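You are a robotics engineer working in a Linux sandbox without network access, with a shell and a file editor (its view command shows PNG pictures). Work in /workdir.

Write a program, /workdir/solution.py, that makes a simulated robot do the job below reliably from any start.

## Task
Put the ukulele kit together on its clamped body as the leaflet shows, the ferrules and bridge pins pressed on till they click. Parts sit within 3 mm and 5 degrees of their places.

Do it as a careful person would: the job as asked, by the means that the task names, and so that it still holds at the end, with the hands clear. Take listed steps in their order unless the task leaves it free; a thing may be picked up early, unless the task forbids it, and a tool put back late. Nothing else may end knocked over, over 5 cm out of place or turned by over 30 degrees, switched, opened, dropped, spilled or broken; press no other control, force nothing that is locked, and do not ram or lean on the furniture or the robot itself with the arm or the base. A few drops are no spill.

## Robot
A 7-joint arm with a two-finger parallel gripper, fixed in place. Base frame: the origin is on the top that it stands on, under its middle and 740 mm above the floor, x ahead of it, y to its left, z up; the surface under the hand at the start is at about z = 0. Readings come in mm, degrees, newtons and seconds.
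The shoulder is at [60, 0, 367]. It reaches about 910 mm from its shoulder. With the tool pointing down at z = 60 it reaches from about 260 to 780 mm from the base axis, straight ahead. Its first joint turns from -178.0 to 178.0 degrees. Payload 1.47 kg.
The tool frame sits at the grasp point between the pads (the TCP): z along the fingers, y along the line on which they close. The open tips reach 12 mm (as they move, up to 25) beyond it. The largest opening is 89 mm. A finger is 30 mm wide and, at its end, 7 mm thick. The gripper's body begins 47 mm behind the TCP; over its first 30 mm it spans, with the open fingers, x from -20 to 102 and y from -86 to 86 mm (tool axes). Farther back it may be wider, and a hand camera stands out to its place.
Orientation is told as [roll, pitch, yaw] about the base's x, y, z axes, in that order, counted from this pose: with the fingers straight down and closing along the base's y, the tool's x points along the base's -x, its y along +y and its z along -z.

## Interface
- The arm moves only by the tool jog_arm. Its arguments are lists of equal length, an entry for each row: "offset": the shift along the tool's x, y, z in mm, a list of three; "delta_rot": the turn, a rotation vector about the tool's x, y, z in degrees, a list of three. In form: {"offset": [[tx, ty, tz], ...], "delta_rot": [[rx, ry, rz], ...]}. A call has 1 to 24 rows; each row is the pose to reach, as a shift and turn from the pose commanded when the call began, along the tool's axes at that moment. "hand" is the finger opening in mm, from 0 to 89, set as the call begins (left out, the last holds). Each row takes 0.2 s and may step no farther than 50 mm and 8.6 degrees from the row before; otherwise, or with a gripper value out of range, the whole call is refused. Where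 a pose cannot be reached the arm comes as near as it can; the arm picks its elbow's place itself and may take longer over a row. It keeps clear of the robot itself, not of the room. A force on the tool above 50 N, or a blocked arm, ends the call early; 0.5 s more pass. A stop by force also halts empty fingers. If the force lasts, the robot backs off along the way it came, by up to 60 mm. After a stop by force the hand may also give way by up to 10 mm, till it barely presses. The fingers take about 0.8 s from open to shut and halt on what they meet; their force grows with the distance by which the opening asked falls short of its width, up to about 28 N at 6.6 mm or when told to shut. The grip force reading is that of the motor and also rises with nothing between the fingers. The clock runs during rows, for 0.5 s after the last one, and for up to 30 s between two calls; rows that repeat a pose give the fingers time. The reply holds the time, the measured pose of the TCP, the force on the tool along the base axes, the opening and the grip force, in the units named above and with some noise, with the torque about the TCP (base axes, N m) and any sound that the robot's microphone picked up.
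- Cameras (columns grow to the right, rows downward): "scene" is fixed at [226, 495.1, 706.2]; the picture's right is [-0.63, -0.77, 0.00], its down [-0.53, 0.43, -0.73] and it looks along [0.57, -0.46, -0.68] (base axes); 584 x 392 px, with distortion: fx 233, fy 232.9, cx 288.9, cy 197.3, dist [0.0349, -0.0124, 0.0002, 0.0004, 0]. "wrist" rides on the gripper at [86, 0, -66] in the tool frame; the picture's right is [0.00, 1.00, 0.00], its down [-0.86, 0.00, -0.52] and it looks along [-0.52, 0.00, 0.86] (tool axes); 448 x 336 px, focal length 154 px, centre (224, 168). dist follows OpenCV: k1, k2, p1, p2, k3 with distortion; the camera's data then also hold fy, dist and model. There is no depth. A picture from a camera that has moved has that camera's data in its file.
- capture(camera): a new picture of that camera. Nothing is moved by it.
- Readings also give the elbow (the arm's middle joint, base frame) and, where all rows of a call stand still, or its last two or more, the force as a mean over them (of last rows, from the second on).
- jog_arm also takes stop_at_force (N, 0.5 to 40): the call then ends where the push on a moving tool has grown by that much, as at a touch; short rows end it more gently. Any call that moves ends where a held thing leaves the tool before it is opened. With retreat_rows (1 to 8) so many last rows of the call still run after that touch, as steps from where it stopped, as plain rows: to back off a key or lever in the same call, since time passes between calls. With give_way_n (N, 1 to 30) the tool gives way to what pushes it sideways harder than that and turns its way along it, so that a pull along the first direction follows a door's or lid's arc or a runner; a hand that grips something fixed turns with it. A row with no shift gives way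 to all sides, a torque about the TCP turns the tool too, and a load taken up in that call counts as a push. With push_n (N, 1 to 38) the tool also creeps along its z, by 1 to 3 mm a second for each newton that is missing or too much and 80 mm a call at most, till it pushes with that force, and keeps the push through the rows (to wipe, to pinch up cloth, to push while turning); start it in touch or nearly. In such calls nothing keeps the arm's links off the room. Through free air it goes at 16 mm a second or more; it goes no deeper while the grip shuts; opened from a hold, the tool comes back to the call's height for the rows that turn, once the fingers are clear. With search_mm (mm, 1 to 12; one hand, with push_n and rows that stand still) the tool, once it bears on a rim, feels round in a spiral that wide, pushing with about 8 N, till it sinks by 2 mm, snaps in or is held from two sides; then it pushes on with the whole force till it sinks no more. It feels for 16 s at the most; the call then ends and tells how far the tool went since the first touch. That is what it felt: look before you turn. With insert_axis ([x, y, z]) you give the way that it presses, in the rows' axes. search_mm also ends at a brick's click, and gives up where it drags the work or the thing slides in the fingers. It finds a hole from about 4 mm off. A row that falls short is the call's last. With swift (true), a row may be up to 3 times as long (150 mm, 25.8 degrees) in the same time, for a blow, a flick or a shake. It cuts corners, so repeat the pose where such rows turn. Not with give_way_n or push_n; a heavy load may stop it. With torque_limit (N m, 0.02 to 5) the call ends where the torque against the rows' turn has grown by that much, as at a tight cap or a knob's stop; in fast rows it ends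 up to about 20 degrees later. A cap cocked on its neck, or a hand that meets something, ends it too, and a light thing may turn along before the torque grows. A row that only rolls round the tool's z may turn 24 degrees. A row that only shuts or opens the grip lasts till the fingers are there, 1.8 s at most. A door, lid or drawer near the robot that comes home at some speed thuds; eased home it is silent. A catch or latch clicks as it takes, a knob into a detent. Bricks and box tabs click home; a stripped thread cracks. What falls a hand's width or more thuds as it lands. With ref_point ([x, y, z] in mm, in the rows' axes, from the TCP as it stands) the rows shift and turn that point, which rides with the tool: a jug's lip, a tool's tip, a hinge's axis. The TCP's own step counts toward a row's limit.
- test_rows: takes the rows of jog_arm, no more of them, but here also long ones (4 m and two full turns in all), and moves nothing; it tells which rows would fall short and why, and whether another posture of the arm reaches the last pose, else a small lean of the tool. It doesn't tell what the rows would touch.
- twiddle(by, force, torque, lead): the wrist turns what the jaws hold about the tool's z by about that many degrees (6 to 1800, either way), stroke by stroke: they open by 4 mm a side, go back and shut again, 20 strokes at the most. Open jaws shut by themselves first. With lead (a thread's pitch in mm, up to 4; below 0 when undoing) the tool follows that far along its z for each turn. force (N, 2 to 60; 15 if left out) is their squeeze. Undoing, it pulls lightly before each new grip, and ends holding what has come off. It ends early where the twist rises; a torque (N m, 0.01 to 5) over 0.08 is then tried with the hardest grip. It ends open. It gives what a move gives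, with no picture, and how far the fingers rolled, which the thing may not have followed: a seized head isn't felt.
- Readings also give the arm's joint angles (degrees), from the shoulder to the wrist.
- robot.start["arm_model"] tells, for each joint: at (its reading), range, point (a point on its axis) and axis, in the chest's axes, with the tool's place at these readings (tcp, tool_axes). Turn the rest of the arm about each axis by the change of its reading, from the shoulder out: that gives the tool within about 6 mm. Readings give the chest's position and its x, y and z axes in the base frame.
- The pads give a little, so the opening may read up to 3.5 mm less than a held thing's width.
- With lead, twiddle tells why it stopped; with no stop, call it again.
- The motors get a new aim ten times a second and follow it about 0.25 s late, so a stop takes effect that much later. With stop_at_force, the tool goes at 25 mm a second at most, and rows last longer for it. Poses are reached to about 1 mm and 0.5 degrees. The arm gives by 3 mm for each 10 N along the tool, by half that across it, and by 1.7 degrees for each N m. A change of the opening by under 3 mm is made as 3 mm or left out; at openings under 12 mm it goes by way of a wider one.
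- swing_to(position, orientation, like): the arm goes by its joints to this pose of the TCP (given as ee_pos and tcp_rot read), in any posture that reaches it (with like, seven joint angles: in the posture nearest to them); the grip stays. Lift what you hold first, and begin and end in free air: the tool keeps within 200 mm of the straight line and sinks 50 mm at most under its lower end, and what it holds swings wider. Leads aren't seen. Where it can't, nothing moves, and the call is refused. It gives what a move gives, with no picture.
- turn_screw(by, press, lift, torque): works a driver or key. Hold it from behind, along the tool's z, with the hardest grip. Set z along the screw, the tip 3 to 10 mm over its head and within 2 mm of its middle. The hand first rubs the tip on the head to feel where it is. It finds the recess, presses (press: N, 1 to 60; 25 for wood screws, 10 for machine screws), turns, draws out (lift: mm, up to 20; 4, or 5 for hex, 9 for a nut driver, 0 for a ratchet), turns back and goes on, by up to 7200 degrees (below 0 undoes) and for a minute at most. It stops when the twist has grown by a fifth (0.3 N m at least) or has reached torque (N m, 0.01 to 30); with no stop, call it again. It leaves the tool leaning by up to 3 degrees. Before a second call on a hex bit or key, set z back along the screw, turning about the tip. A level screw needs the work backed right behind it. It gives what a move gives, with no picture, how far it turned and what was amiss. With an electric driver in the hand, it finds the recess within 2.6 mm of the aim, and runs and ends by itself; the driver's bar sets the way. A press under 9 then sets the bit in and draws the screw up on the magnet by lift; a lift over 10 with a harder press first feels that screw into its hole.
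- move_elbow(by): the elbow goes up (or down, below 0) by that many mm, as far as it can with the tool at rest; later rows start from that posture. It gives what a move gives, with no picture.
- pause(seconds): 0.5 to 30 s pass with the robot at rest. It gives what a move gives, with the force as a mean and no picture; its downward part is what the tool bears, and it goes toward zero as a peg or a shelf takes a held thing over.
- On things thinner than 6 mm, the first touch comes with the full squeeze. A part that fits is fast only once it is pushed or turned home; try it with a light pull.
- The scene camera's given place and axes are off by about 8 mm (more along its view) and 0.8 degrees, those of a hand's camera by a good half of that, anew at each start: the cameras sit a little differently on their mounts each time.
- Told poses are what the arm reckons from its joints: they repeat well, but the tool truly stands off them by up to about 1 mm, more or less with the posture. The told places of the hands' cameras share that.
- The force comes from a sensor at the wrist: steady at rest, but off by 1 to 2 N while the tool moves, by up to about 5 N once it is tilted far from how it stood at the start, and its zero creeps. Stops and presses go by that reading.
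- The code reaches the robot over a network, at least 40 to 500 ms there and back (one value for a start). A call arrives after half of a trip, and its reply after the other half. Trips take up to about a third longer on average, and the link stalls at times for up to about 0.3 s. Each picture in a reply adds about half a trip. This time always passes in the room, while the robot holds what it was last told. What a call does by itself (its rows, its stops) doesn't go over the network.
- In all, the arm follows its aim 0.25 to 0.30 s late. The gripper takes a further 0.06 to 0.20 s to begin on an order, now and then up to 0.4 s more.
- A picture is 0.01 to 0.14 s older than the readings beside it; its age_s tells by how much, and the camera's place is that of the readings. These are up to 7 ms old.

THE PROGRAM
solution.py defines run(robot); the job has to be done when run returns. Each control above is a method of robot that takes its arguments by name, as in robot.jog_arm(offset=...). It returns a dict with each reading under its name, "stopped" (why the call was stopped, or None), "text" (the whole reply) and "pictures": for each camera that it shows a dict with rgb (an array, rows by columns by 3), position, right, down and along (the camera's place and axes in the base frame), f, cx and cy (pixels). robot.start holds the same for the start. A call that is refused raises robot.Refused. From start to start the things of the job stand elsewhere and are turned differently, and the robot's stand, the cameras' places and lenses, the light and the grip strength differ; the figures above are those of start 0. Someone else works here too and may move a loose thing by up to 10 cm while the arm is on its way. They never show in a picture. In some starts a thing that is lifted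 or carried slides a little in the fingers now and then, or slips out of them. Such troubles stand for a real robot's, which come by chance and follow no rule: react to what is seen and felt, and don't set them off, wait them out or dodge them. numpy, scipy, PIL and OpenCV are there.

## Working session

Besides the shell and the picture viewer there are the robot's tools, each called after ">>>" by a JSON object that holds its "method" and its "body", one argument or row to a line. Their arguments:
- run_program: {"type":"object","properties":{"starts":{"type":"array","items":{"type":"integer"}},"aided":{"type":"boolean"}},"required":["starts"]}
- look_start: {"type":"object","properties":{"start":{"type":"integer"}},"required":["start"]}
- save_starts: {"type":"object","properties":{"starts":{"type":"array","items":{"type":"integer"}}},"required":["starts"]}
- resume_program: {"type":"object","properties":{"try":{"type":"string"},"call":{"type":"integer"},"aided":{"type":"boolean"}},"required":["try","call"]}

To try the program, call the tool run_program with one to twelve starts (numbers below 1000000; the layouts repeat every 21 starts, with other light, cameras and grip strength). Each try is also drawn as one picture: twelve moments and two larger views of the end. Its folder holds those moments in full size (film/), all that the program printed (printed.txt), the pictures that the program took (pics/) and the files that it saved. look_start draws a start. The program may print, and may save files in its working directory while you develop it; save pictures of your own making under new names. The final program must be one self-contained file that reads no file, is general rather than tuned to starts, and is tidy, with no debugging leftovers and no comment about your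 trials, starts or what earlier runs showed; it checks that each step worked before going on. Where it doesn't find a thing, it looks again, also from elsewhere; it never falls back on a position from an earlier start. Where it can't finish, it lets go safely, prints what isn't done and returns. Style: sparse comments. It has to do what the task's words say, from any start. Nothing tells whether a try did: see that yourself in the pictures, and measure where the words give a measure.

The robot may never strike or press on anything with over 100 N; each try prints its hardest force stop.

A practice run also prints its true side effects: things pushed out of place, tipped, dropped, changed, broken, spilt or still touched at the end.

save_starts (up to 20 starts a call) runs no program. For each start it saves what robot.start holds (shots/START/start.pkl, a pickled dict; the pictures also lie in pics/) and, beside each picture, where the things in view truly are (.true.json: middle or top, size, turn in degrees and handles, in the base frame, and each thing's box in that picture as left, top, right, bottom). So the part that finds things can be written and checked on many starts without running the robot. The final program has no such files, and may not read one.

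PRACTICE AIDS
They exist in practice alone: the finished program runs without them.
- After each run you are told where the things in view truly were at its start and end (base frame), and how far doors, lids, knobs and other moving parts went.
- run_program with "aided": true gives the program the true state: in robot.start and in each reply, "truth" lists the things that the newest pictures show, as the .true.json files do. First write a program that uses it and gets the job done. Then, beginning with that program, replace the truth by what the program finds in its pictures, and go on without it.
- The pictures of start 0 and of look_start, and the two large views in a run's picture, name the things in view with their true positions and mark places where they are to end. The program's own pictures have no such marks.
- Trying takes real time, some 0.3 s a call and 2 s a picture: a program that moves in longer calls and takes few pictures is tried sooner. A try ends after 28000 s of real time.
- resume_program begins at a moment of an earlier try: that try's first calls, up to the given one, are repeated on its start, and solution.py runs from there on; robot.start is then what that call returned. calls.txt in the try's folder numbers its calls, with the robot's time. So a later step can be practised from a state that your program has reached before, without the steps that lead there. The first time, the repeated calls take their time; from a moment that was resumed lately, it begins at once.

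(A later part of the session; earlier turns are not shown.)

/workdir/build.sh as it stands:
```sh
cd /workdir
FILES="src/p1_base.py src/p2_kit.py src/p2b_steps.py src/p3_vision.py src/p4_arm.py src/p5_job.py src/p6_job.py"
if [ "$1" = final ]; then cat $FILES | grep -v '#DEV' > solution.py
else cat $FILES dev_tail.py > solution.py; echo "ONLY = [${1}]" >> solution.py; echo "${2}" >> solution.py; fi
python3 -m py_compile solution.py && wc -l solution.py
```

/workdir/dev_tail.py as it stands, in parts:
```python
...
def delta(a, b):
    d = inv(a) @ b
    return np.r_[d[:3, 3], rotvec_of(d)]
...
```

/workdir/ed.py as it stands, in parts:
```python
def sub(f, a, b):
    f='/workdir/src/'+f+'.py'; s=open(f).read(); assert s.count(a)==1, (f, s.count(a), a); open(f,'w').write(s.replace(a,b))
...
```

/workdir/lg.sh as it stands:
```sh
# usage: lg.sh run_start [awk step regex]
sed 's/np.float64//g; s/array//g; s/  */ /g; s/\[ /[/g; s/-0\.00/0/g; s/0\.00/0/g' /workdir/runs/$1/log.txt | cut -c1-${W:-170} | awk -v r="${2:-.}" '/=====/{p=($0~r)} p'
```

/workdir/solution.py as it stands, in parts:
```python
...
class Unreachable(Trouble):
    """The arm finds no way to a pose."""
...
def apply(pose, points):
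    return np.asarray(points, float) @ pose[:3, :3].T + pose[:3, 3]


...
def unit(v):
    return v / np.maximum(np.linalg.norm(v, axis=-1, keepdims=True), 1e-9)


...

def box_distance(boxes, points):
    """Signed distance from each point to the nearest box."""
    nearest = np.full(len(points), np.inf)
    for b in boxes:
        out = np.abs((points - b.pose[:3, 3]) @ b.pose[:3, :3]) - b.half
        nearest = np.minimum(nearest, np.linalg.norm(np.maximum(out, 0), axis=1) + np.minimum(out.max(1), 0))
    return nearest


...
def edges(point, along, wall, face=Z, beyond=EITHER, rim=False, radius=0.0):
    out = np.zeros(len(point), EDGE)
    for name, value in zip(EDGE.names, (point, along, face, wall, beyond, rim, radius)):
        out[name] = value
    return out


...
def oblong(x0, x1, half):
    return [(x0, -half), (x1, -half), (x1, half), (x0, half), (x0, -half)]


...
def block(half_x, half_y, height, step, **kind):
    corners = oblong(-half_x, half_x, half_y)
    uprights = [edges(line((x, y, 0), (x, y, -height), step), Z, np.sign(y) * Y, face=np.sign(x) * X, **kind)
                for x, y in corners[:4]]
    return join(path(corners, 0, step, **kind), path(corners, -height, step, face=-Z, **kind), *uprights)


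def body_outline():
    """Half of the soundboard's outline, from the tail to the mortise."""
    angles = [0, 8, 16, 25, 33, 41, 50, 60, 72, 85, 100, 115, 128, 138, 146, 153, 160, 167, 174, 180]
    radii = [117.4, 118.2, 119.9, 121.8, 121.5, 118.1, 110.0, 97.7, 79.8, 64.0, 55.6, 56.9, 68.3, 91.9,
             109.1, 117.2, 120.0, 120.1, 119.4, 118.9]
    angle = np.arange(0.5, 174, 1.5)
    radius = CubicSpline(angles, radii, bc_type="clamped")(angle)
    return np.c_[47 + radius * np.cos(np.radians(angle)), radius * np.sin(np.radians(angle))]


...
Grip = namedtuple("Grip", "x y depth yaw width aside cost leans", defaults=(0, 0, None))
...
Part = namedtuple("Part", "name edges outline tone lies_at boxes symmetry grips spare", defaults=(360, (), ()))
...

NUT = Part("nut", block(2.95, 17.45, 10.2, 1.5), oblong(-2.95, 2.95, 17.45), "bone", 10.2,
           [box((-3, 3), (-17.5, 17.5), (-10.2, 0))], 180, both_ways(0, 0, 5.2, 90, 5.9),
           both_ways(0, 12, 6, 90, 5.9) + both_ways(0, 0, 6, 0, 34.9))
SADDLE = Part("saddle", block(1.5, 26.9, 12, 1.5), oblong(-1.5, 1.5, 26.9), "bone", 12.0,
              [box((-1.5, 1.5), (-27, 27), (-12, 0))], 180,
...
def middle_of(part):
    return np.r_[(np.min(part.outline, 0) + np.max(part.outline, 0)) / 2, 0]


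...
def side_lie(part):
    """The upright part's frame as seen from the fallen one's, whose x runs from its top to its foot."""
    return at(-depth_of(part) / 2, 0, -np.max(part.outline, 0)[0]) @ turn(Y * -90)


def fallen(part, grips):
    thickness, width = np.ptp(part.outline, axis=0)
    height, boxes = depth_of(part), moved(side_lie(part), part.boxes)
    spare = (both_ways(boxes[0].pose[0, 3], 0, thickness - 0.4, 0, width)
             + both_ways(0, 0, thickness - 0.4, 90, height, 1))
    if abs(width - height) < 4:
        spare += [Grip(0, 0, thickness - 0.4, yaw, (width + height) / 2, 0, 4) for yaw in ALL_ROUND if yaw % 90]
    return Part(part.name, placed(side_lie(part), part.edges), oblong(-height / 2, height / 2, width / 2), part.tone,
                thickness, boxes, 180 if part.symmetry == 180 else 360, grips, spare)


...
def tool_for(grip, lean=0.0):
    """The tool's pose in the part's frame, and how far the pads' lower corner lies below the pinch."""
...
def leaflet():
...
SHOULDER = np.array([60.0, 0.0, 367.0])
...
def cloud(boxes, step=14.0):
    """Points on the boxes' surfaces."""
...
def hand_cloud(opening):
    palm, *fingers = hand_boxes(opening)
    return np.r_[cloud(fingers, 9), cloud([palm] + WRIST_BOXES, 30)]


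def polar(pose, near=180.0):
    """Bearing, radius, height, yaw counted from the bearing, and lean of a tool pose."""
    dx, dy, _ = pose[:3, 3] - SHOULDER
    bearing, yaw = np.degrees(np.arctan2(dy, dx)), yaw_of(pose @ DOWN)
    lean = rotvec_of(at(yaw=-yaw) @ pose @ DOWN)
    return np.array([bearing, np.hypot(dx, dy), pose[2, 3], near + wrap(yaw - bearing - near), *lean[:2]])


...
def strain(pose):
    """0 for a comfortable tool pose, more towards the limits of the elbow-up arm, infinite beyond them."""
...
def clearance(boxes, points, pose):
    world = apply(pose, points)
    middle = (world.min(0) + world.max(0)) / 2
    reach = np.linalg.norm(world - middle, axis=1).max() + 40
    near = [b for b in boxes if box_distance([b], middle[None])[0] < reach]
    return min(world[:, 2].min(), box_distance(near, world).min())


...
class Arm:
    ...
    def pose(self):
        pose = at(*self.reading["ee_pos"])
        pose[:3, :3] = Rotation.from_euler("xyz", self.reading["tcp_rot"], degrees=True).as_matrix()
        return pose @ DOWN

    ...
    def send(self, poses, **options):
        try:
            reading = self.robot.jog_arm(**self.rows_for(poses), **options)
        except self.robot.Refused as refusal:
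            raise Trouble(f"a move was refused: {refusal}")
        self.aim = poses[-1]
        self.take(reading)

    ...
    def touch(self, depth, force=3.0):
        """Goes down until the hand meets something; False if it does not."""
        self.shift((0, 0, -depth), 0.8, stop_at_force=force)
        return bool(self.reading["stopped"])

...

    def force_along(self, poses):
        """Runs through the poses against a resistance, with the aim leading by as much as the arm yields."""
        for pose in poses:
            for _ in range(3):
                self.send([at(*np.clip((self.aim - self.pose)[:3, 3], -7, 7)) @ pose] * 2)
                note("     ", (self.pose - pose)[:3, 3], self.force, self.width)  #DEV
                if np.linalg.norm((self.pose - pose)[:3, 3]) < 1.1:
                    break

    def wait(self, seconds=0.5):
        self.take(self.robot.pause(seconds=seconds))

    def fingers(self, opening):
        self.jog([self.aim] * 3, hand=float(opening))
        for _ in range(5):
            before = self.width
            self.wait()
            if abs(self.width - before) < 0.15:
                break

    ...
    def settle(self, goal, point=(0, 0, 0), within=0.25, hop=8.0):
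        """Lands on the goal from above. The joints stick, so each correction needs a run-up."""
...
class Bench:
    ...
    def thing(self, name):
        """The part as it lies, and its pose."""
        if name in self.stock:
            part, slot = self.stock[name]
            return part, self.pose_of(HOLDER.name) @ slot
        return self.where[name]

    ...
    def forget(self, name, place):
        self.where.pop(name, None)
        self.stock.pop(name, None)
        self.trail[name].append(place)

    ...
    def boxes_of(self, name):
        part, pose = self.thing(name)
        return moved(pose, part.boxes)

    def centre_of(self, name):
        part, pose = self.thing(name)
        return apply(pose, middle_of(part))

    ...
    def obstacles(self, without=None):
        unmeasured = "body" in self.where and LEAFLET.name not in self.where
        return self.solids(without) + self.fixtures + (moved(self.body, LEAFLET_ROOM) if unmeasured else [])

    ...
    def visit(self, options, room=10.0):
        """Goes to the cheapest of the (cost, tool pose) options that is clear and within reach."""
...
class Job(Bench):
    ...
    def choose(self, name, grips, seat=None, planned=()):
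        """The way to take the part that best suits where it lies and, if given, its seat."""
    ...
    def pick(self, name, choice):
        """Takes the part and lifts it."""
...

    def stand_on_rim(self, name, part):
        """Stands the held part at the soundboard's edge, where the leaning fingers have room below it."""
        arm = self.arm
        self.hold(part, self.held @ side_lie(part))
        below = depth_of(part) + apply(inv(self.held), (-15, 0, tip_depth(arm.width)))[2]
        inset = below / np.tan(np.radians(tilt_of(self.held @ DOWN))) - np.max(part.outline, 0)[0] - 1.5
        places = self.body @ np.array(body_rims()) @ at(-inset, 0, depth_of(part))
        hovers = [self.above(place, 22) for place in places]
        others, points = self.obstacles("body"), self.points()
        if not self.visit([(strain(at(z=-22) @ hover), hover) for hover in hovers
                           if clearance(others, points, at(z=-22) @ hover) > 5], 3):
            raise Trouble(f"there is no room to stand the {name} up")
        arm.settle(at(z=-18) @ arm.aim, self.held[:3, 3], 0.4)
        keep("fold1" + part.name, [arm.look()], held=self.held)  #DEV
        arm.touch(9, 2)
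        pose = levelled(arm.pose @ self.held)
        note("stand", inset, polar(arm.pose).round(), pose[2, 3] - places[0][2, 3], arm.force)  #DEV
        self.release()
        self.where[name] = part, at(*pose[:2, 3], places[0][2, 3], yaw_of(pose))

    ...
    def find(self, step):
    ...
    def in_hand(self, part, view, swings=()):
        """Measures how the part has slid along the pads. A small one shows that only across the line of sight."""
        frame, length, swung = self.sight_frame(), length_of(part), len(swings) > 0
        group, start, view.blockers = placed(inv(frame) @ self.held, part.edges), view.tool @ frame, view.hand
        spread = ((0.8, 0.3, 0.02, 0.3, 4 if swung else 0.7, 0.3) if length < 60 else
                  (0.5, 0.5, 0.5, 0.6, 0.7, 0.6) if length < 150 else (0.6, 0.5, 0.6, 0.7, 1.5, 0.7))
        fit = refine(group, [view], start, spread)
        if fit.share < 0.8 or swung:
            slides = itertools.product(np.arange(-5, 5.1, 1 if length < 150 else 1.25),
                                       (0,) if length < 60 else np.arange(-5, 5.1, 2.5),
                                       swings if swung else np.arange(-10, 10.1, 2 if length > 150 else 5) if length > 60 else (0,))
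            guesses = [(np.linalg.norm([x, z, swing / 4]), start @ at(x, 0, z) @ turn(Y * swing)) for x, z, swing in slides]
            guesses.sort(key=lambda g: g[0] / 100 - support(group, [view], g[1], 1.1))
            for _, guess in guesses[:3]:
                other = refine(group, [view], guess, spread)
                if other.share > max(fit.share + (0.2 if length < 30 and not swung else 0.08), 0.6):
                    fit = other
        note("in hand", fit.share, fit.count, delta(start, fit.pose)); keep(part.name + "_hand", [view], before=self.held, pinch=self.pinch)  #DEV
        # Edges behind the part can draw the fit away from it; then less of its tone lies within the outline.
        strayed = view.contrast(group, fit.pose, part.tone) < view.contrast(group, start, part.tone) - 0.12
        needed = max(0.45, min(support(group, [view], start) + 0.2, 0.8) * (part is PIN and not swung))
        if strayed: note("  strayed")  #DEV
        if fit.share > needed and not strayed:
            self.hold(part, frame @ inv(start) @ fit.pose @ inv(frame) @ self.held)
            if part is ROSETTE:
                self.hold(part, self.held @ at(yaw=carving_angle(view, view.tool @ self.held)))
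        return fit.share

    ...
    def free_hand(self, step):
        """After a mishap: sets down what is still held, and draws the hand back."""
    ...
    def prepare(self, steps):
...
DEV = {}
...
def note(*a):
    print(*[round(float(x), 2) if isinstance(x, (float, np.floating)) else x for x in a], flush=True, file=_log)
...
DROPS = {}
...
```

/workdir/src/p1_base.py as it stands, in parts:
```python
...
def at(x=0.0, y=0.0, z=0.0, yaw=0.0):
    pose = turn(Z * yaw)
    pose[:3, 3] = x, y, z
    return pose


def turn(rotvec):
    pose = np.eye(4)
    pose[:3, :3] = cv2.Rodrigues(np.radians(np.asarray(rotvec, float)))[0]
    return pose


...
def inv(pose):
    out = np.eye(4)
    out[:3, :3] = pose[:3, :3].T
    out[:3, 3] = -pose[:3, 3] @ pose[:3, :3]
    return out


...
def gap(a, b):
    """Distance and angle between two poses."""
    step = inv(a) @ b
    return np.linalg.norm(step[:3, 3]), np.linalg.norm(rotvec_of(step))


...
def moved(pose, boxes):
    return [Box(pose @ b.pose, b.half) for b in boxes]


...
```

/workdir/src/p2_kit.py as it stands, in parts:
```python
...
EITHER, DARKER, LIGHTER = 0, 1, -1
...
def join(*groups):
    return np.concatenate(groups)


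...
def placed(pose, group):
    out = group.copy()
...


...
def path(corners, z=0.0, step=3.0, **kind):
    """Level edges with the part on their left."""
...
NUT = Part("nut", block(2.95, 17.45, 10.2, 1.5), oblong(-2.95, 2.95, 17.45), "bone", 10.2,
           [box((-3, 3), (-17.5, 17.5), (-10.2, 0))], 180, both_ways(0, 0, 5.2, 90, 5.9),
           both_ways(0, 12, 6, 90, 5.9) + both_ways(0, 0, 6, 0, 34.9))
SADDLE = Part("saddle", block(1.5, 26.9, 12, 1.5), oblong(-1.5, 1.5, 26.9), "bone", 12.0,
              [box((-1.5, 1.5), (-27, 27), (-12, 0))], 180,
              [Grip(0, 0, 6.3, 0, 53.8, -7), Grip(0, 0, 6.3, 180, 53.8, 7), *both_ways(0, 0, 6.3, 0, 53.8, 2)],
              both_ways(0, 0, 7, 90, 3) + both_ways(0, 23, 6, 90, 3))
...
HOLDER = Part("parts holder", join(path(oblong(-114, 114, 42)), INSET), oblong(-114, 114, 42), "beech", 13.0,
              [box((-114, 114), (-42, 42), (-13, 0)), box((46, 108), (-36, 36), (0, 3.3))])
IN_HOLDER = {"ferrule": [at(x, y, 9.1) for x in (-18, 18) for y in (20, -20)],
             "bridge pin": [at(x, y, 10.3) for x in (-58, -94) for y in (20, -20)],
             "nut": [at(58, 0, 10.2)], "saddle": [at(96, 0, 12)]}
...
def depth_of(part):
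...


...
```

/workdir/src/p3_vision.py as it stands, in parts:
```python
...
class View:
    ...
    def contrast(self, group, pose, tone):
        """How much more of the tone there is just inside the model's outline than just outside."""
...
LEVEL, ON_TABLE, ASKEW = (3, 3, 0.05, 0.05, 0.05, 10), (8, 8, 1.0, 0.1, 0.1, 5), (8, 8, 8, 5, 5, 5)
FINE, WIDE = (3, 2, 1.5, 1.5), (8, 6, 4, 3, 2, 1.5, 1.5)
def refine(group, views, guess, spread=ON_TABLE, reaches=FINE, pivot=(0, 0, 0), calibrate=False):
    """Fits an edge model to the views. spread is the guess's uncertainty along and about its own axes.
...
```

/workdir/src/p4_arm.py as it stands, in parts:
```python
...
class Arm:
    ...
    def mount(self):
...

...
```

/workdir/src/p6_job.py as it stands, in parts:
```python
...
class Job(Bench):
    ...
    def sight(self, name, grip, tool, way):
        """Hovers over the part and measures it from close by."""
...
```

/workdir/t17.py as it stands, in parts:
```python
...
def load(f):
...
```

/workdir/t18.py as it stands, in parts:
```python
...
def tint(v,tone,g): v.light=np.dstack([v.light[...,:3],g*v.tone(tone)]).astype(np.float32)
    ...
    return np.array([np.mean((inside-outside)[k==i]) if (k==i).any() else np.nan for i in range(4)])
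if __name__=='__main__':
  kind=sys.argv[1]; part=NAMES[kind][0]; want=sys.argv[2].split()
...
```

View /workdir/v/a.png

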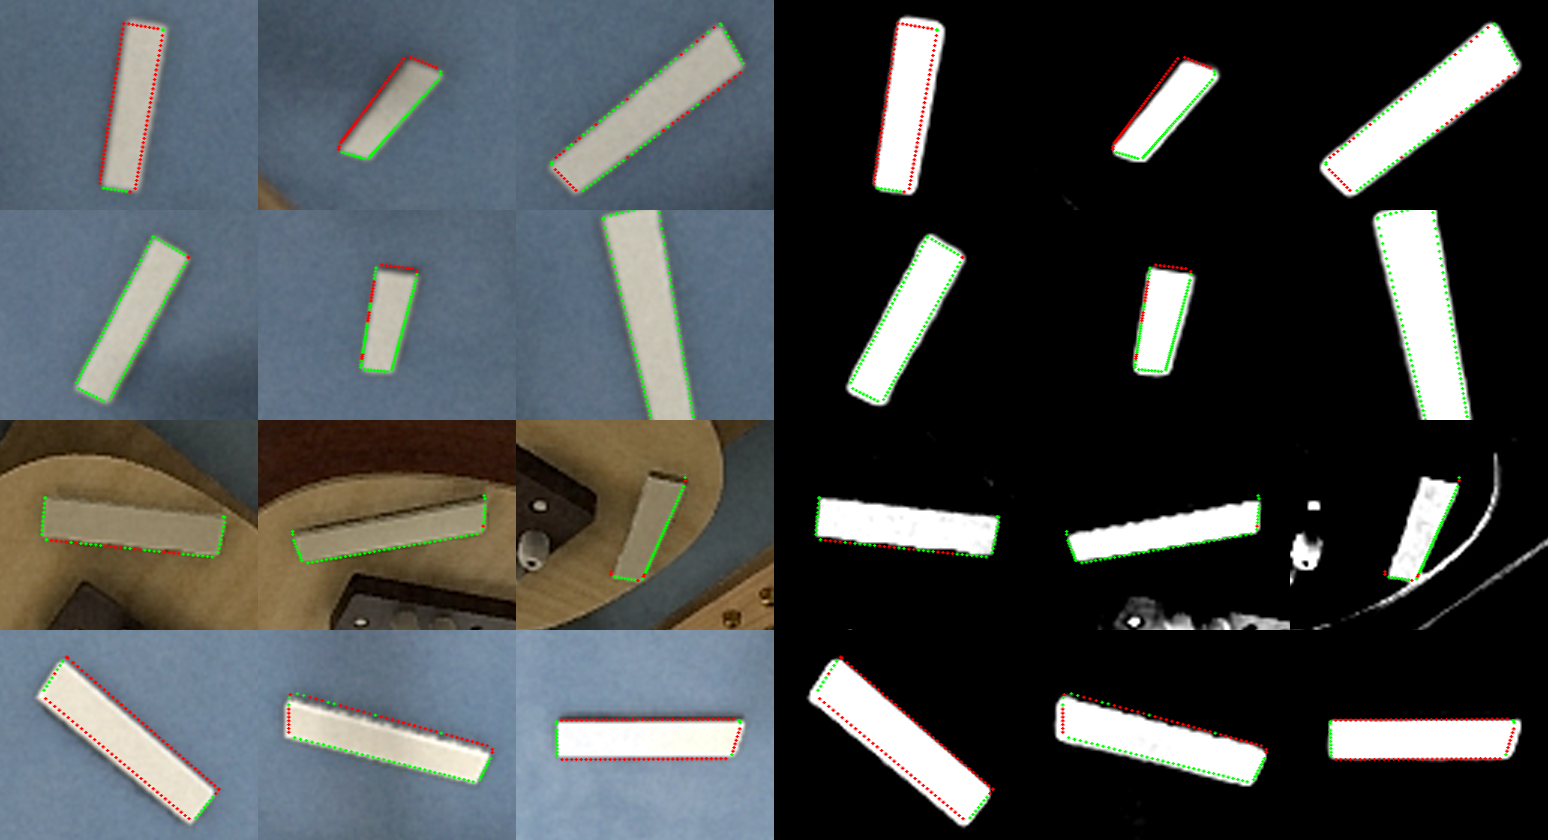

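```bash
cd /workdir; cat > t19.py <<'E'
from t18 import *
def rims(g):
    g=g.copy(); g['rim']|=g['face'][:,2]>0.99; return g
for kind,part in (('saddle',SADDLE),('nut',NUT)):
  for f in sorted(glob.glob(f'runs/0[23]*/k*_{kind}_src.pkl')):
    if f[5:8] in ('020','022','023'): continue
    d=pickle.load(open(f,'rb'))
    if abs(d['item'][2,3]-65.7-depth_of(part))>1 or gap(d['item'],d['source'])[0]>8: continue
    row=f[5:].replace('_start',':').split('_')[0]+' '+kind
    for g,t in ((part.edges,0),(rims(part.edges),0),(rims(part.edges),.5)):
        d=load(f); vs=d['views']
        if t: [tint(v,'bone',t) for v in vs]
        fit=refine(g,vs,d['item'],LEVEL,(4,)+FINE)
        row+=f" | {fit.share:.2f} {np.mean([v.contrast(g,fit.pose,'bone') for v in vs]):.2f} {vs[-1].contrast(g,fit.pose,'bone'):.2f} {delta(d['item'],fit.pose)[[0,1,5]].round(1)}"
    print(row.replace('  ',' '))
E
python3 t19.py
```

```text
027:10/k019 saddle | 0.87 0.82 0.65 [ 0.  0.1 -0.3] | 0.73 0.78 0.56 [-0.  0.1 -0.2] | 0.82 0.81 0.65 [ 0.1 1. -0.5]
027:10/k044 saddle | 0.84 0.67 0.54 [-0.3 -0.5 -0.2] | 0.80 0.80 0.68 [ 0.1 -0.4 -0.7] | 0.87 0.85 0.75 [ 0.1 0.5 -0. ]
027:16/k039 saddle | 0.50 0.65 0.30 [-0.1 -0.2 0. ] | 0.63 0.61 0.27 [-0.4 -0. -0.1] | 0.76 0.68 0.39 [ 0.3 -0.2 -0.2]
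027:16/k044 saddle | 0.96 0.82 0.64 [-1.4 0. -0.1] | 0.96 0.85 0.72 [-1.5 0. -0. ] | 0.90 0.84 0.73 [-1.7 -0.2 -0. ]
027:18/k020 saddle | 0.84 0.92 0.85 [-0.1 -0.5 -0.2] | 0.79 0.80 0.60 [-0.4 -0.4 0.2] | 0.65 0.32 0.43 [ 1.2 -0.6 -0.2]
027:18/k026 saddle | 0.92 0.90 0.82 [-0.7 -0.2 -0.3] | 0.76 0.71 0.47 [-1.1 -0.2 -0.6] | 0.75 -0.11 0.06 [-2.9 -0.2 -0.3]
027:3/k019 saddle | 0.86 0.71 0.68 [-1.6 -0.1 0.3] | 0.79 0.48 0.37 [-1.4 -0.2 0.1] | 0.60 0.29 0.26 [-2.5 -0.3 0. ]
027:3/k024 saddle | 0.93 0.86 0.73 [-0.4 -0.2 0.3] | 0.89 0.76 0.52 [-0.2 -0.2 0.2] | 0.96 0.80 0.60 [ 0.2 -0.3 0.1]
027:5/k022 saddle | 0.97 0.62 0.62 [-0.5 -0. -0.2] | 0.77 0.59 0.60 [-0.1 -0. -0.3] | 0.69 0.65 0.67 [ 0.1 0.1 -0.3]
027:5/k039 saddle | 0.88 0.63 0.41 [ 0.4 0.1 -0. ] | 0.87 0.77 0.65 [ 0.5 0.1 -0.5] | 0.84 0.86 0.78 [ 0.5 -0.4 0. ]
028:58/k102 saddle | 0.73 -0.57 -0.55 [-0.7 -0.1 -0.7] | 0.37 0.31 0.35 [0.8 0.2 5. ] | 0.38 0.21 0.24 [0.2 0.1 6.8]
029:71/k083 saddle | 0.90 -0.77 -0.81 [-0.6 1.2 -0.6] | 0.97 0.99 0.99 [ 2.4 2. -0.6] | 0.97 0.99 0.99 [ 2.4 2. -0.6]
032:73/k088 saddle | 0.94 1.00 1.00 [-2.3 3.2 -0.1] | 0.54 -0.31 -0.48 [ 0.2 2.2 -0.1] | 0.51 -0.31 -0.49 [ 0.2 2.5 -0. ]
032:73/k090 saddle | 0.78 0.43 0.85 [-2. -0.3 -0.1] | 0.38 0.14 0.24 [-0.4 -0.5 -0.3] | 0.43 0.12 -0.10 [ 1.2 0.1 -0.1]
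032:73/k095 saddle | 0.60 -0.15 -0.19 [-0.5 -0.6 2.5] | 0.98 0.79 0.79 [ 1.3 -0.3 0.2] | 0.97 0.79 0.79 [ 1.3 -0.2 -0.1]
032:73/k098 saddle | 0.99 0.80 0.61 [-0.7 0.2 0.2] | 0.98 0.89 0.79 [-0.6 0.2 0.2] | 0.96 0.89 0.79 [-0.6 0.1 0.2]
032:86/k087 saddle | 0.93 -0.59 -0.79 [-0.3 1.9 0. ] | 0.99 0.94 0.99 [2.4 2.1 0.3] | 1.00 0.94 0.99 [2.5 2.2 0.5]
032:86/k095 saddle | 0.91 -0.43 -0.48 [ 0.3 -2.  0. ] | 0.98 0.81 0.93 [ 2.8 -2.6 -0. ] | 0.94 0.79 0.88 [ 3. -1.3 -0.2]
038:11/k091 saddle | 0.87 -0.29 -0.04 [-1.4 -0.3 0.3] | 0.90 0.73 0.61 [ 1.2 -0.4 0.3] | 0.90 0.74 0.62 [ 1.2 -0.  0. ]
038:11/k098 saddle | 0.88 -0.28 -0.03 [-2.6 -0.2 0.2] | 0.81 0.69 0.49 [-0.1 -0.3 0.3] | 0.70 0.68 0.46 [ 0. -0.1 -0. ]
038:12/k134 saddle | 0.92 -0.61 -0.58 [-2.1 0.1 0.1] | 1.00 0.83 0.66 [0.3 0.4 0. ] | 1.00 0.83 0.67 [0.4 0.5 0.1]
038:12/k140 saddle | 0.85 -0.46 -0.53 [-2. -0.1 -0.2] | 0.96 0.81 0.62 [0.4 0.1 0.2] | 1.00 0.82 0.65 [0.4 0.2 0. ]
038:3/k086 saddle | 0.53 0.85 0.72 [-0.  0.3 0. ] | 0.70 0.81 0.66 [-0.5 0.2 -0.2] | 0.76 0.75 0.57 [ 0.6 -0.3 0.3]
027:10/k053 nut | 1.00 0.77 0.73 [-0.7 0.2 -0.2] | 0.99 0.80 0.77 [-0.7 0.2 -0.2] | 0.98 0.81 0.78 [-0.6 0.1 0.1]
027:10/k058 nut | 0.98 0.75 0.72 [-0.5 0.6 0.3] | 0.97 0.79 0.76 [-0.5 0.5 0.3] | 0.96 0.80 0.76 [-0.6 0.2 0.6]
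027:10/k067 nut | 0.96 0.87 0.76 [ 0.1 -0.3 -0.8] | 0.94 0.85 0.75 [ 0.1 -0.8 -0.8] | 0.95 0.85 0.75 [ 0. -0.8 -0.8]
027:16/k050 nut | 0.96 0.92 0.83 [-0.6 0.3 -0.2] | 0.92 0.90 0.82 [-0.6 0.6 -0.2] | 0.97 0.90 0.82 [-0.8 -0.1 -0.2]
027:16/k055 nut | 0.98 0.82 0.73 [-0.8 -0.1 -0.1] | 0.98 0.83 0.76 [-0.8 0.2 -0.1] | 0.89 0.91 0.82 [-0.5 0.2 0.5]
027:16/k060 nut | 0.92 0.90 0.80 [-0.3 -0.5 -0.4] | 0.91 0.89 0.79 [-0.3 -0.6 -0.4] | 1.00 0.90 0.79 [-0.4 -1. -0.5]
027:18/k035 nut | 0.92 0.79 0.76 [-0.6 -0.3 -0.8] | 0.90 0.83 0.81 [-0.6 -0.6 -0.8] | 0.94 0.83 0.81 [-0.4 -0.5 -0.5]
027:18/k040 nut | 1.00 0.73 0.73 [-0. -0.7 0.3] | 0.97 0.73 0.73 [-0.1 -0.6 0.3] | 0.97 0.73 0.73 [-0.1 -0.6 0.2]
027:3/k030 nut | 0.99 0.72 0.67 [-0.8 -0.3 0.7] | 0.98 0.77 0.72 [-0.7 -0.8 0.8] | 0.96 0.73 0.68 [-0.9 -0.5 0.5]
027:3/k035 nut | 0.94 0.78 0.70 [-0.5 -0.3 0.9] | 0.93 0.79 0.72 [-0.5 -0.3 0.9] | 0.91 0.79 0.72 [-0.7 -0.3 0.2]
027:3/k040 nut | 0.92 0.96 0.92 [-0.3 -0.2 -0.5] | 0.89 0.94 0.88 [-0.3 -0.3 -0.5] | 0.94 0.94 0.89 [-0.3 -0.6 -0.5]
027:5/k045 nut | 1.00 0.86 0.73 [ 0.2 -0.4 -0.4] | 1.00 0.86 0.73 [ 0.2 -0.5 -0.4] | 0.87 0.85 0.72 [ 0.5 -0.3 -0.5]
027:5/k050 nut | 0.96 0.83 0.66 [-0.2 -0.5 0.3] | 0.97 0.84 0.67 [-0.2 -0.6 0.3] | 0.92 0.85 0.70 [-0.3 -0.4 0.6]
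027:5/k055 nut | 0.90 0.94 0.91 [-0.3 0.7 -0.5] | 0.88 0.93 0.88 [-0.3 0.7 -0.5] | 0.96 0.94 0.89 [-0.4 0.6 -0.6]
038:11/k033 nut | 0.96 0.84 0.80 [-0.8 -0.  0.4] | 0.96 0.84 0.78 [-0.8 -0.  0.4] | 0.89 0.89 0.80 [-0.4 0.5 0.5]
038:3/k035 nut | 0.98 0.77 0.71 [-0.1 -0.6 0.3] | 0.99 0.79 0.72 [-0.1 -0.8 0.3] | 0.96 0.79 0.72 [-0.2 -0.8 0.2]
038:7/k037 nut | 0.91 0.85 0.79 [ 0.2 0.2 -0.6] | 0.91 0.88 0.82 [ 0.2 0.2 -0.6] | 0.94 0.88 0.82 [ 0.2 0.2 -0.3]
```

```bash
cd /workdir; cat > t19.py <<'E'
from t18 import *
def model(part):
    return join(part.edges,path(part.outline,0,1.5,beyond=DARKER,rim=True))
def top(part):
    return path(part.outline,0,1.5,beyond=DARKER,rim=True)
if __name__=='__main__':
 for kind,part in (('saddle',SADDLE),):
  for f in sorted(glob.glob(f'runs/0[23]*/k*_{kind}_src.pkl')):
    if f[5:8] in ('020','022','023'): continue
    d=pickle.load(open(f,'rb'))
    if abs(d['item'][2,3]-65.7-depth_of(part))>1 or gap(d['item'],d['source'])[0]>8: continue
    row=f[5:].replace('_start',':').split('_')[0]
    d=load(f); vs=d['views']; T=top(part); C=T.copy(); C['beyond']=0
    for g,xs in ((model(part),(0,)),(T,(0,)),(model(part),(0,-2.5,2.5))):
        fits=[refine(g,vs,d['item']@at(x),LEVEL,(4,)+FINE) for x in xs]
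        con=lambda fit:np.mean([v.contrast(part.edges,fit.pose,'bone') for v in vs])
        fit=max(fits,key=lambda f:f.share+con(f))
        row+=f" | {fit.share:.2f} {con(fit):.2f} {delta(d['item'],fit.pose)[[0,1,5]].round(1)}"
    print(row.replace('  ',' '))
E
python3 t19.py
```

```text
027:10/k019 | 0.95 0.82 [ 0.  0.1 -0.3] | 1.00 0.70 [-0. -0. -0.2] | 0.95 0.82 [ 0.  0.1 -0.3]
027:10/k044 | 0.91 0.81 [ 0. -0.5 0.1] | 0.98 0.80 [ 0. -0.3 0.1] | 0.91 0.81 [ 0. -0.5 0.1]
027:16/k039 | 0.60 0.71 [-0.5 0. -0.1] | 0.61 0.64 [-0.4 0.1 -0.1] | 0.60 0.71 [-0.5 0. -0.1]
027:16/k044 | 0.93 0.73 [-1.5 0.  0. ] | 1.00 0.72 [-1.5 0. -0.1] | 0.93 0.73 [-1.5 0.  0. ]
027:18/k020 | 0.99 0.93 [-0.9 -0.4 -0.5] | 0.96 0.94 [-0.8 -0.6 -0.3] | 0.99 0.93 [-0.9 -0.4 -0.5]
027:18/k026 | 0.83 0.89 [-1.1 -0.2 -0.5] | 0.79 0.82 [-1.1 -0.3 -0.7] | 0.83 0.89 [-1.1 -0.2 -0.5]
027:3/k019 | 0.83 0.69 [-1.2 -0.2 0.3] | 0.99 0.81 [-0.3 -0.4 0.3] | 0.83 0.69 [-1.2 -0.2 0.3]
027:3/k024 | 0.89 0.86 [-0.1 -0.1 0.2] | 0.94 0.85 [0.1 0.2 0.3] | 0.89 0.86 [-0.1 -0.1 0.2]
027:5/k022 | 0.82 0.62 [-0.2 -0.1 -0. ] | 0.73 0.49 [-0.2 -0.1 -0.1] | 0.82 0.62 [-0.2 -0.1 -0. ]
027:5/k039 | 0.89 0.80 [0.5 0.1 0.1] | 0.91 0.79 [0.5 0.1 0. ] | 0.89 0.80 [0.5 0.1 0.1]
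028:58/k102 | 0.70 0.61 [ 2.6 0.3 -0.4] | 0.73 0.64 [ 2.5 -1.7 -0.4] | 0.70 0.61 [ 2.6 0.3 -0.4]
029:71/k083 | 0.97 0.98 [ 2.4 2. -0.6] | 0.99 0.96 [ 2.4 0.9 -0.6] | 0.97 0.98 [ 2.4 2. -0.6]
032:73/k088 | 0.92 1.00 [-2.5 3.4 0.1] | 0.91 1.00 [-2.6 2.6 0.3] | 0.92 1.00 [-2.5 3.4 0.1]
032:73/k090 | 0.16 0.46 [-1.6 -0.2 -0.2] | 0.14 0.45 [-1.5 -1.1 -0.2] | 0.24 0.42 [-1.9 -1.  0.1]
032:73/k095 | 0.98 0.66 [ 1.3 -0.3 0.1] | 0.99 0.41 [ 1.3 -0.3 0.1] | 0.98 0.66 [ 1.3 -0.3 0.1]
032:73/k098 | 0.98 0.81 [-0.6 0.2 0.2] | 1.00 0.70 [-0.6 0.2 0.2] | 0.99 0.82 [-0.6 0.2 0.2]
032:86/k087 | 0.98 1.00 [2.5 2.1 0.3] | 0.99 1.00 [2.4 2. 0.3] | 0.98 1.00 [2.5 2.1 0.3]
032:86/k095 | 0.97 0.77 [ 2.7 -2.5 -0.2] | 0.99 0.80 [ 2.8 -2.4 -0.1] | 0.97 0.77 [ 2.7 -2.5 -0.2]
038:11/k091 | 0.89 0.67 [ 1.1 -0.4 0.2] | 0.99 0.69 [ 1. -0.5 0.3] | 0.89 0.67 [ 1.1 -0.4 0.2]
038:11/k098 | 0.85 0.68 [-0.1 -0.3 0.3] | 1.00 0.66 [-0.3 -0.4 0.2] | 0.85 0.68 [-0.1 -0.3 0.3]
038:12/k134 | 1.00 0.68 [0.1 0.4 0.1] | 1.00 0.70 [0.3 0.4 0.1] | 1.00 0.68 [0.2 0.4 0.1]
038:12/k140 | 0.96 0.68 [0.3 0.1 0.1] | 0.99 0.61 [0.3 0.1 0.2] | 0.96 0.68 [0.3 0.1 0.1]
038:3/k086 | 0.71 0.83 [-0.1 0.2 -0.1] | 0.79 0.84 [-0.5 -0.1 -0.5] | 0.71 0.83 [-0.1 0.2 -0.1]
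```

```bash
cd /workdir; cat > t2.py <<'E'
from t19 import *
class A: pass
for kind,part in (('saddle',SADDLE),('nut',NUT)):
  R=[]
  for f in sorted(glob.glob(f'runs/03[25]*/k*_{kind}_hand.pkl'))[::2]:
    d=load(f); v=d['views'][0]; mount=inv(v.tool)@v.pose; sight=d['pinch']-mount[:3,3]
    frame=at(*d['pinch'])@turn(Y*np.degrees(np.arctan2(sight[0],sight[2]))); v.blockers=v.hand; row=[]
    for g in (part.edges,model(part)):
        fit=refine(placed(inv(frame)@d['before'],g),[v],v.tool@frame,(0.8,0.3,0.02,0.3,0.7,0.3)); row+=[fit.share,*delta(v.tool@frame,fit.pose)[:2]]
    R.append(row)
  R=np.array(R); print(kind,'hand',len(R),R.mean(0),R.std(0),R.min(0))
  R=[]
  for f in sorted(glob.glob(f'runs/03[25]*/k*_{kind}_done.pkl')):
    d=load(f); row=[]
    for g in (part.edges,model(part)):
        fit=refine(g,d['views'],d['seat'],(1,1,.3,.1,.1,.5)); row+=[fit.share,*delta(d['seat'],fit.pose)[:3]]
    R.append(row)
  R=np.array(R); print(kind,'done',len(R),R.mean(0),R.std(0),R.min(0))
  R=[]
  for f in sorted(glob.glob(f'runs/03[25]*/k*_{kind}_src.pkl')):
    d=load(f); row=[]
    if gap(d['item'],d['source'])[0]<20: continue
    for v in d['views']: v.blockers=v.hand+moved(d['source'],HOLDER.boxes)
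    for g in (part.edges,model(part)):
        p=d['source']@IN_HOLDER[kind][0]
        fit=refine(g,d['views'],p,(.5,.5,.1,.1,.1,.5)); row+=[fit.share,*delta(p,fit.pose)[:2]]
    R.append(row)
  R=np.array(R); print(kind,'src',len(R),R.mean(0),R.std(0),R.min(0))
E
python3 t2.py
```

```text
saddle hand 28 [ 0.8   0.09 -0.02  0.56 -0.06 -0.02] [0.12 0.66 0.08 0.15 0.57 0.08] [ 0.56 -1.75 -0.18  0.21 -1.07 -0.19]
saddle done 52 [ 0.97  0.71  0.11 -0.15  0.96 -0.21  0.03  0.06] [0.04 1.1  0.37 0.29 0.08 0.63 0.53 0.13] [ 0.78 -1.06 -0.73 -0.74  0.46 -1.81 -1.13 -0.36]
saddle src 23 [ 0.96 -0.14 -0.01  0.98 -0.17 -0.  ] [0.03 0.18 0.09 0.02 0.17 0.06] [ 0.89 -0.54 -0.21  0.92 -0.43 -0.13]
nut hand 21 [ 0.98 -0.28  0.03  0.86 -0.14  0.04] [0.04 0.26 0.08 0.08 0.27 0.09] [ 0.89 -0.83 -0.18  0.75 -0.83 -0.19]
nut done 46 [ 0.97  0.19 -0.23  0.03  0.96 -0.01 -0.38 -0.04] [0.05 0.43 0.72 0.08 0.05 0.37 0.67 0.09] [ 0.8  -0.86 -1.35 -0.19  0.87 -0.86 -1.43 -0.26]
nut src 23 [ 0.99 -0.09  0.    0.99 -0.09  0.03] [0.01 0.11 0.11 0.01 0.09 0.12] [ 0.94 -0.29 -0.24  0.95 -0.29 -0.19]
```

```bash
cd /workdir; cp -r src src_old6; cat ed.py; cat > e1.py <<'E'
from ed import *
sub('p2_kit','''def body_outline():''','''def slab(half_x, half_y, height):
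    """A block of bone. At rest its top is lit better than its walls."""
    return join(block(half_x, half_y, height, 1.5), path(oblong(-half_x, half_x, half_y), 0, 1.5, beyond=DARKER, rim=True))


def body_outline():''')
sub('p2_kit','block(2.95, 17.45, 10.2, 1.5)','slab(2.95, 17.45, 10.2)')
sub('p2_kit','block(1.5, 26.9, 12, 1.5)','slab(1.5, 26.9, 12)')
sub('p2_kit','''    return Part(part.name, placed(side_lie(part), part.edges), oblong(-height / 2, height / 2, width / 2), part.tone,
                thickness, boxes, 180 if part.symmetry == 180 else 360, grips, spare)''','''    outline = oblong(-height / 2, height / 2, width / 2)
    if part.symmetry == 180:
        return Part(part.name, slab(height / 2, width / 2, thickness), outline, part.tone, thickness, boxes, 180, grips, spare)
    return Part(part.name, placed(side_lie(part), part.edges), outline, part.tone, thickness, boxes, 360, grips, spare)''')
sub('p6_job','''        group, start, view.blockers = placed(inv(frame) @ self.held, part.edges), view.tool @ frame, view.hand
''','''        shaded = part.edges[~part.edges["rim"]] if part is NUT or part is SADDLE else part.edges
        group, start, view.blockers = placed(inv(frame) @ self.held, shaded), view.tool @ frame, view.hand
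''')
sub('p6_job','''    def stand_on_rim(self, name, part):''','''    def ways_out(self, name):
        """Level shifts that bring the part clear of what stands round it, the best first."""
        shape, ways = cloud(self.boxes_of(name), 10), []
        boxes = self.obstacles(name)
        walls = [b for b in boxes if top_of(b) > shape[:, 2].min() + 2]
        for heading in range(0, 360, 20):
            shifts = np.outer(np.arange(0, 101, 10), at(yaw=heading)[:3, 0])
            rooms = np.array([box_distance(walls, shape + shift).min() for shift in shifts])
            passable = np.minimum.accumulate(rooms) > min(rooms[0], 1) - 1.5
            ends = self.centre_of(name) + shifts
            if shape[:, 2].min() > 25:
                passable &= np.maximum.accumulate(box_distance(boxes, ends * (1, 1, 0) + (shape[:, 2].min() - 3) * Z)) < 0
            costs = np.arange(11) - np.minimum(rooms, 25) + np.abs(np.hypot(*(ends - SHOULDER)[:, :2].T) - 450) / 15
            if passable[2]:
                k = 2 + np.argmin(np.where(passable, costs, np.inf)[2:])
                ways.append((costs[k], heading, shifts[k]))
        return [shift for _, _, shift in sorted(ways)]

    def drag(self, name):
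        """Draws a part that cannot be gripped into the open, with the fingertips on its top."""
        arm, (part, pose) = self.arm, self.thing(name)
        arm.fingers(0)
        boxes, hand, middle = self.obstacles(name), hand_cloud(0), middle_of(part)
        spots = apply(pose, [middle, *(middle + 0.6 * (np.r_[corner, 0] - middle) for corner in part.outline[:4])])
        taps = [(min(k, 1) + abs(lean) / 20, at(*spot) @ tool_for(Grip(0, 0, 0, yaw, 0, 14 * np.sign(lean)), lean)[0])
                for (k, spot), yaw, lean in itertools.product(enumerate(spots), range(0, 360, 20), (0, 10, -10, 25, -25, 45, 60))]
        taps = [(cost + strain(tool), tool) for cost, tool in taps
                if strain(tool) < np.inf and clearance(boxes, hand, at(z=0.5) @ tool) > 0.8]
        for shift in self.ways_out(name)[:8]:
            if self.visit([(cost, at(z=14) @ tool) for cost, tool in taps if strain(at(*shift) @ tool) < np.inf
                           and all(clearance(boxes, hand, at(*shift * share + 0.5 * Z) @ tool) > 0.8 for share in (0.5, 1))], 0.5):
                break
        else:
            raise Unreachable(f"the {name} cannot be reached")
        note("drag", shift, polar(arm.aim).round(), pose[:3, 3])  #DEV
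        arm.settle(at(z=-6) @ arm.aim, (0, 0, 25), 0.6, 6)
        arm.wait()
        free = arm.force
        arm.touch(16, 2)
        arm.slide(shift, free)
        self.forget(name, self.centre_of(name) + shift)
        arm.shift((0, 0, 25), 5)

    def stand_on_rim(self, name, part):''')
sub('p4_arm','''    def force_along(self, poses):''','''    def slide(self, shift, free):
        """Makes the level shift with a light push downwards, following what gives way by up to 10 mm."""
        left, lowest = np.linalg.norm(shift), self.pose[2, 3] - 10
        for _ in range(45):
            felt = self.force - free
            if left < 1 or np.hypot(*felt[:2]) > 12 or self.pose[2, 3] < lowest:
                break
            step = min(4, left) * (felt[2] > 1.5)
            left -= step
            self.send([at(*(step * unit(shift) + np.clip(0.25 * (felt[2] - 4), -1.2, 1.2) * Z)) @ self.aim] * 3)
            note("    slide", left, self.pose[:3, 3], self.force - free)  #DEV

    def force_along(self, poses):''')
sub('p1_base','''def box_distance(boxes, points):''','''def top_of(b):
    return b.pose[2, 3] + np.abs(b.pose[2, :3]) @ b.half


def box_distance(boxes, points):''')
E
python3 e1.py; cat > exp9.py <<'E'

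def run(robot):
    job, steps = Job(robot), leaflet()
    job.prepare(steps)
    S={s.name:s for s in steps}
    for name in ("bridge","saddle","ferrule 1","bridge pin 1"):
      try:
        step=S[name]; note("=====",name); job.missed, job.barred, job.blanks = [], [], []
        job.find(step)
        if name!="bridge":
            DROPS[name]="tumble"
            try: job.pick(name, job.choose(name, step.part.grips))
            except Trouble as t: job.free_hand(step)
            job.find(step)
        for k in range(2):
            before=job.centre_of(name); lie=job.thing(name)[0]
            job.drag(name); want=job.trail[name][-1]
            job.find(step)
            print(name, lie is step.part, (want-before).round(), (job.centre_of(name)-before).round())
      except Trouble as t: print(name,t)
E
sh build.sh '' 'DEV["short"]=1'; cat exp9.py >> solution.py
```

```text
def sub(f, a, b):
    f='/workdir/src/'+f+'.py'; s=open(f).read(); assert s.count(a)==1, (f, s.count(a), a); open(f,'w').write(s.replace(a,b))
def cut(f, a, b, new):
    f='/workdir/src/'+f+'.py'; s=open(f).read(); assert s.count(a)==1,(f,a,s.count(a)); i=s.index(a); j=s.index(b,i+1) if b else len(s); open(f,'w').write(s[:i]+new+s[j:])
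2266 solution.py
```

>>> {"method": "run_program", "body": {
  "starts": [0,5],
  "aided": true
}}

```text
start 0: the program ran to its end; ended at 692 s after 416 calls; force stops 0; side effects: none; picture: runs/039_start0/film.png
truly, at the start (base frame, mm): ukulele neck middle [593.0, 31.0, 31.0], turned -135.0 degrees; fretboard middle [272.0, 150.0, 15.0], turned -111.0 degrees; bridge middle [432.0, 358.0, 5.0], turned -69.0 degrees; carved rosette middle [611.0, 213.0, 6.0], turned -114.0 degrees; bone nut middle [224.0, -408.0, 18.0], turned -59.0 degrees; bone saddle middle [244.0, -441.0, 19.0], turned -59.0 degrees; parts holder middle [194.0, -359.0, 8.0], turned -149.0 degrees; mug middle [233.0, -643.0, 48.0], turned -45.0 degrees
truly, at the end (base frame, mm): ukulele neck middle [593.0, 31.0, 31.0], turned -135.0 degrees; fretboard middle [272.0, 150.0, 15.0], turned -111.0 degrees; bridge middle [406.0, 335.0, 5.0], turned -69.0 degrees; carved rosette middle [611.0, 213.0, 6.0], turned -114.0 degrees; bridge pin middle [347.0, 310.0, 4.0], turned -130.0 degrees; fretboard rest middle [273.0, 151.0, 6.0], turned -111.0 degrees; neck rest middle [591.0, 29.0, 14.0], turned -135.0 degrees
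bridge True [-15.00 -13.00   0.00] [-13.00 -12.00   0.00]
bridge True [-15.00 -13.00   0.00] [-13.00 -11.00  -0.00]
saddle False [-10.00 -17.00   0.00] [ -9.00 -16.00   0.00]
saddle False [-10.00 -17.00   0.00] [ -7.00 -15.00   0.00]
ferrule 1 False [ -3.00 -20.00   0.00] [ 0.00 -7.00  0.00]
ferrule 1 False [ -3.00 -20.00   0.00] [-2.00 -4.00 -0.00]
bridge pin 1 False [-15.00  13.00   0.00] [-1.00  1.00 -0.00]
bridge pin 1 False [-15.00  13.00   0.00] [ 1.00 -1.00  0.00]

start 5: the program ran to its end; ended at 884 s after 508 calls; force stops 0; side effects: none; picture: runs/039_start5/film.png
truly, at the start (base frame, mm): ukulele neck middle [646.0, -381.0, 31.0], turned 178.0 degrees; fretboard middle [472.0, -101.0, 15.0], turned 172.0 degrees; bridge middle [718.0, -85.0, 5.0], turned -53.0 degrees; carved rosette middle [670.0, -182.0, 6.0], turned -151.0 degrees; bone nut middle [69.0, -389.0, 18.0], turned -89.0 degrees; bone saddle middle [70.0, -427.0, 19.0], turned -89.0 degrees; brass ferrule middle [89.0, -313.0, 18.0], turned -179.0 degrees; brass ferrule middle [89.0, -349.0, 18.0], turned -179.0 degrees; brass ferrule middle [49.0, -349.0, 18.0], turned -179.0 degrees; fretboard rest middle [473.0, -101.0, 6.0], turned 172.0 degrees
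truly, at the end (base frame, mm): ukulele neck middle [646.0, -381.0, 31.0], turned 178.0 degrees; fretboard middle [472.0, -101.0, 15.0], turned 172.0 degrees; bridge middle [683.0, -85.0, 5.0], turned -53.0 degrees; carved rosette middle [670.0, -182.0, 6.0], turned -151.0 degrees; bone nut middle [69.0, -389.0, 18.0], turned -89.0 degrees; bone saddle middle [-55.0, -391.0, 2.0], turned -45.0 degrees; brass ferrule middle [-140.0, -284.0, 6.0], turned -142.0 degrees; bridge pin middle [-92.0, -315.0, 4.0], turned 24.0 degrees; brass ferrule middle [89.0, -349.0, 18.0], turned -179.0 degrees; brass ferrule middle [49.0, -349.0, 18.0], turned -179.0 degrees; parts holder middle [69.0, -331.0, 8.0], turned -179.0 degrees; mug middle [-90.0, -620.0, 48.0], turned -90.0 degrees
bridge True [-20.00   0.00   0.00] [-17.00  -0.00   0.00]
bridge True [-20.00   0.00   0.00] [-18.00  -0.00  -0.00]
saddle False [ -3.00 -20.00   0.00] [ -3.00 -18.00   0.00]
saddle False [ -3.00 -20.00   0.00] [ -3.00 -17.00  -0.00]
ferrule 1 False [-10.00 -17.00   0.00] [-7.00 -9.00 -0.00]
ferrule 1 False [-10.00 -17.00   0.00] [-6.00 -8.00  0.00]
bridge pin 1 False [-10.00 -17.00   0.00] [-7.00 -3.00  0.00]
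bridge pin 1 False [-10.00 -17.00   0.00] [-5.00 -6.00  0.00]
```

```bash
cd /workdir; W=120 sh lg.sh 039_start0 '= bridge$' | grep 'drag\|slide' | head -12;  W=120 sh lg.sh 039_start0 '= bridge pin' | grep 'drag\|slide' | head -24
```

```text
drag [-15.32 -12.86 0] [44.00 517.00 49.00 296.00 0 0] [433.70 357.69 10.23]
 slide 20.0 [433.50 357.50 34.10] [-0.50 -0.60 3.00]
 slide 16.0 [431.10 354.70 34.20] [0.70 1.00 2.60]
 slide 12.0 [427.90 352.00 34.10] [0.90 0.90 2.80]
 slide 8.0 [425.50 350 34.00] [1.30 1.10 4.10]
 slide 4.0 [422.60 347.90 34.20] [1.80 1.00 4.10]
 slide 0.0 [419.00 344.90 34.10] [1.40 1.40 4.60]
drag [-15.32 -12.86 0] [44.00 500 49.00 296.00 0 0] [420.53 346.04 10.23]
 slide 20.0 [421.20 346.70 34.00] [0 -0.50 2.50]
 slide 16.0 [418.30 344.10 34.10] [0.90 1.00 2.50]
 slide 12.0 [415.90 341.90 34.20] [1.00 1.10 3.70]
 slide 8.0 [412.90 339.60 34.00] [1.10 1.50 4.00]
drag [-15.32 12.86 0] [47.00 422.00 47.00 253.00 0 0] [348.31 307.97 8.16]
 slide 20.0 [348.60 308.20 32.70] [-0.80 -0.20 2.20]
 slide 16.0 [345.70 310.60 32.70] [1.20 -0.80 2.80]
 slide 12.0 [343.40 313.20 32.70] [2.30 -1.10 4.00]
 slide 8.0 [340.20 315.90 32.60] [2.00 -1.30 4.80]
 slide 4.0 [335.40 318.50 32.20] [0.40 -0.60 2.90]
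 slide 0.0 [332.50 320.90 30.70] [0.10 -0.10 -0.50]
drag [-15.32 12.86 0] [47.00 422.00 47.00 113.00 0 0] [347.54 308.91 8.16]
 slide 20.0 [347.60 309.60 33.20] [-0.60 -0.10 2.60]
 slide 16.0 [344.80 310.90 33.10] [1.00 -0.80 2.70]
 slide 12.0 [342.70 313.30 33.00] [1.50 -1.80 4.70]
 slide 8.0 [339.00 316.40 33.40] [1.20 -1.10 3.30]
 slide 4.0 [335.70 320.50 32.90] [1.30 -0.40 3.80]
 slide 0.0 [331.70 322.30 31.80] [0.10 0.10 -0.10]
```

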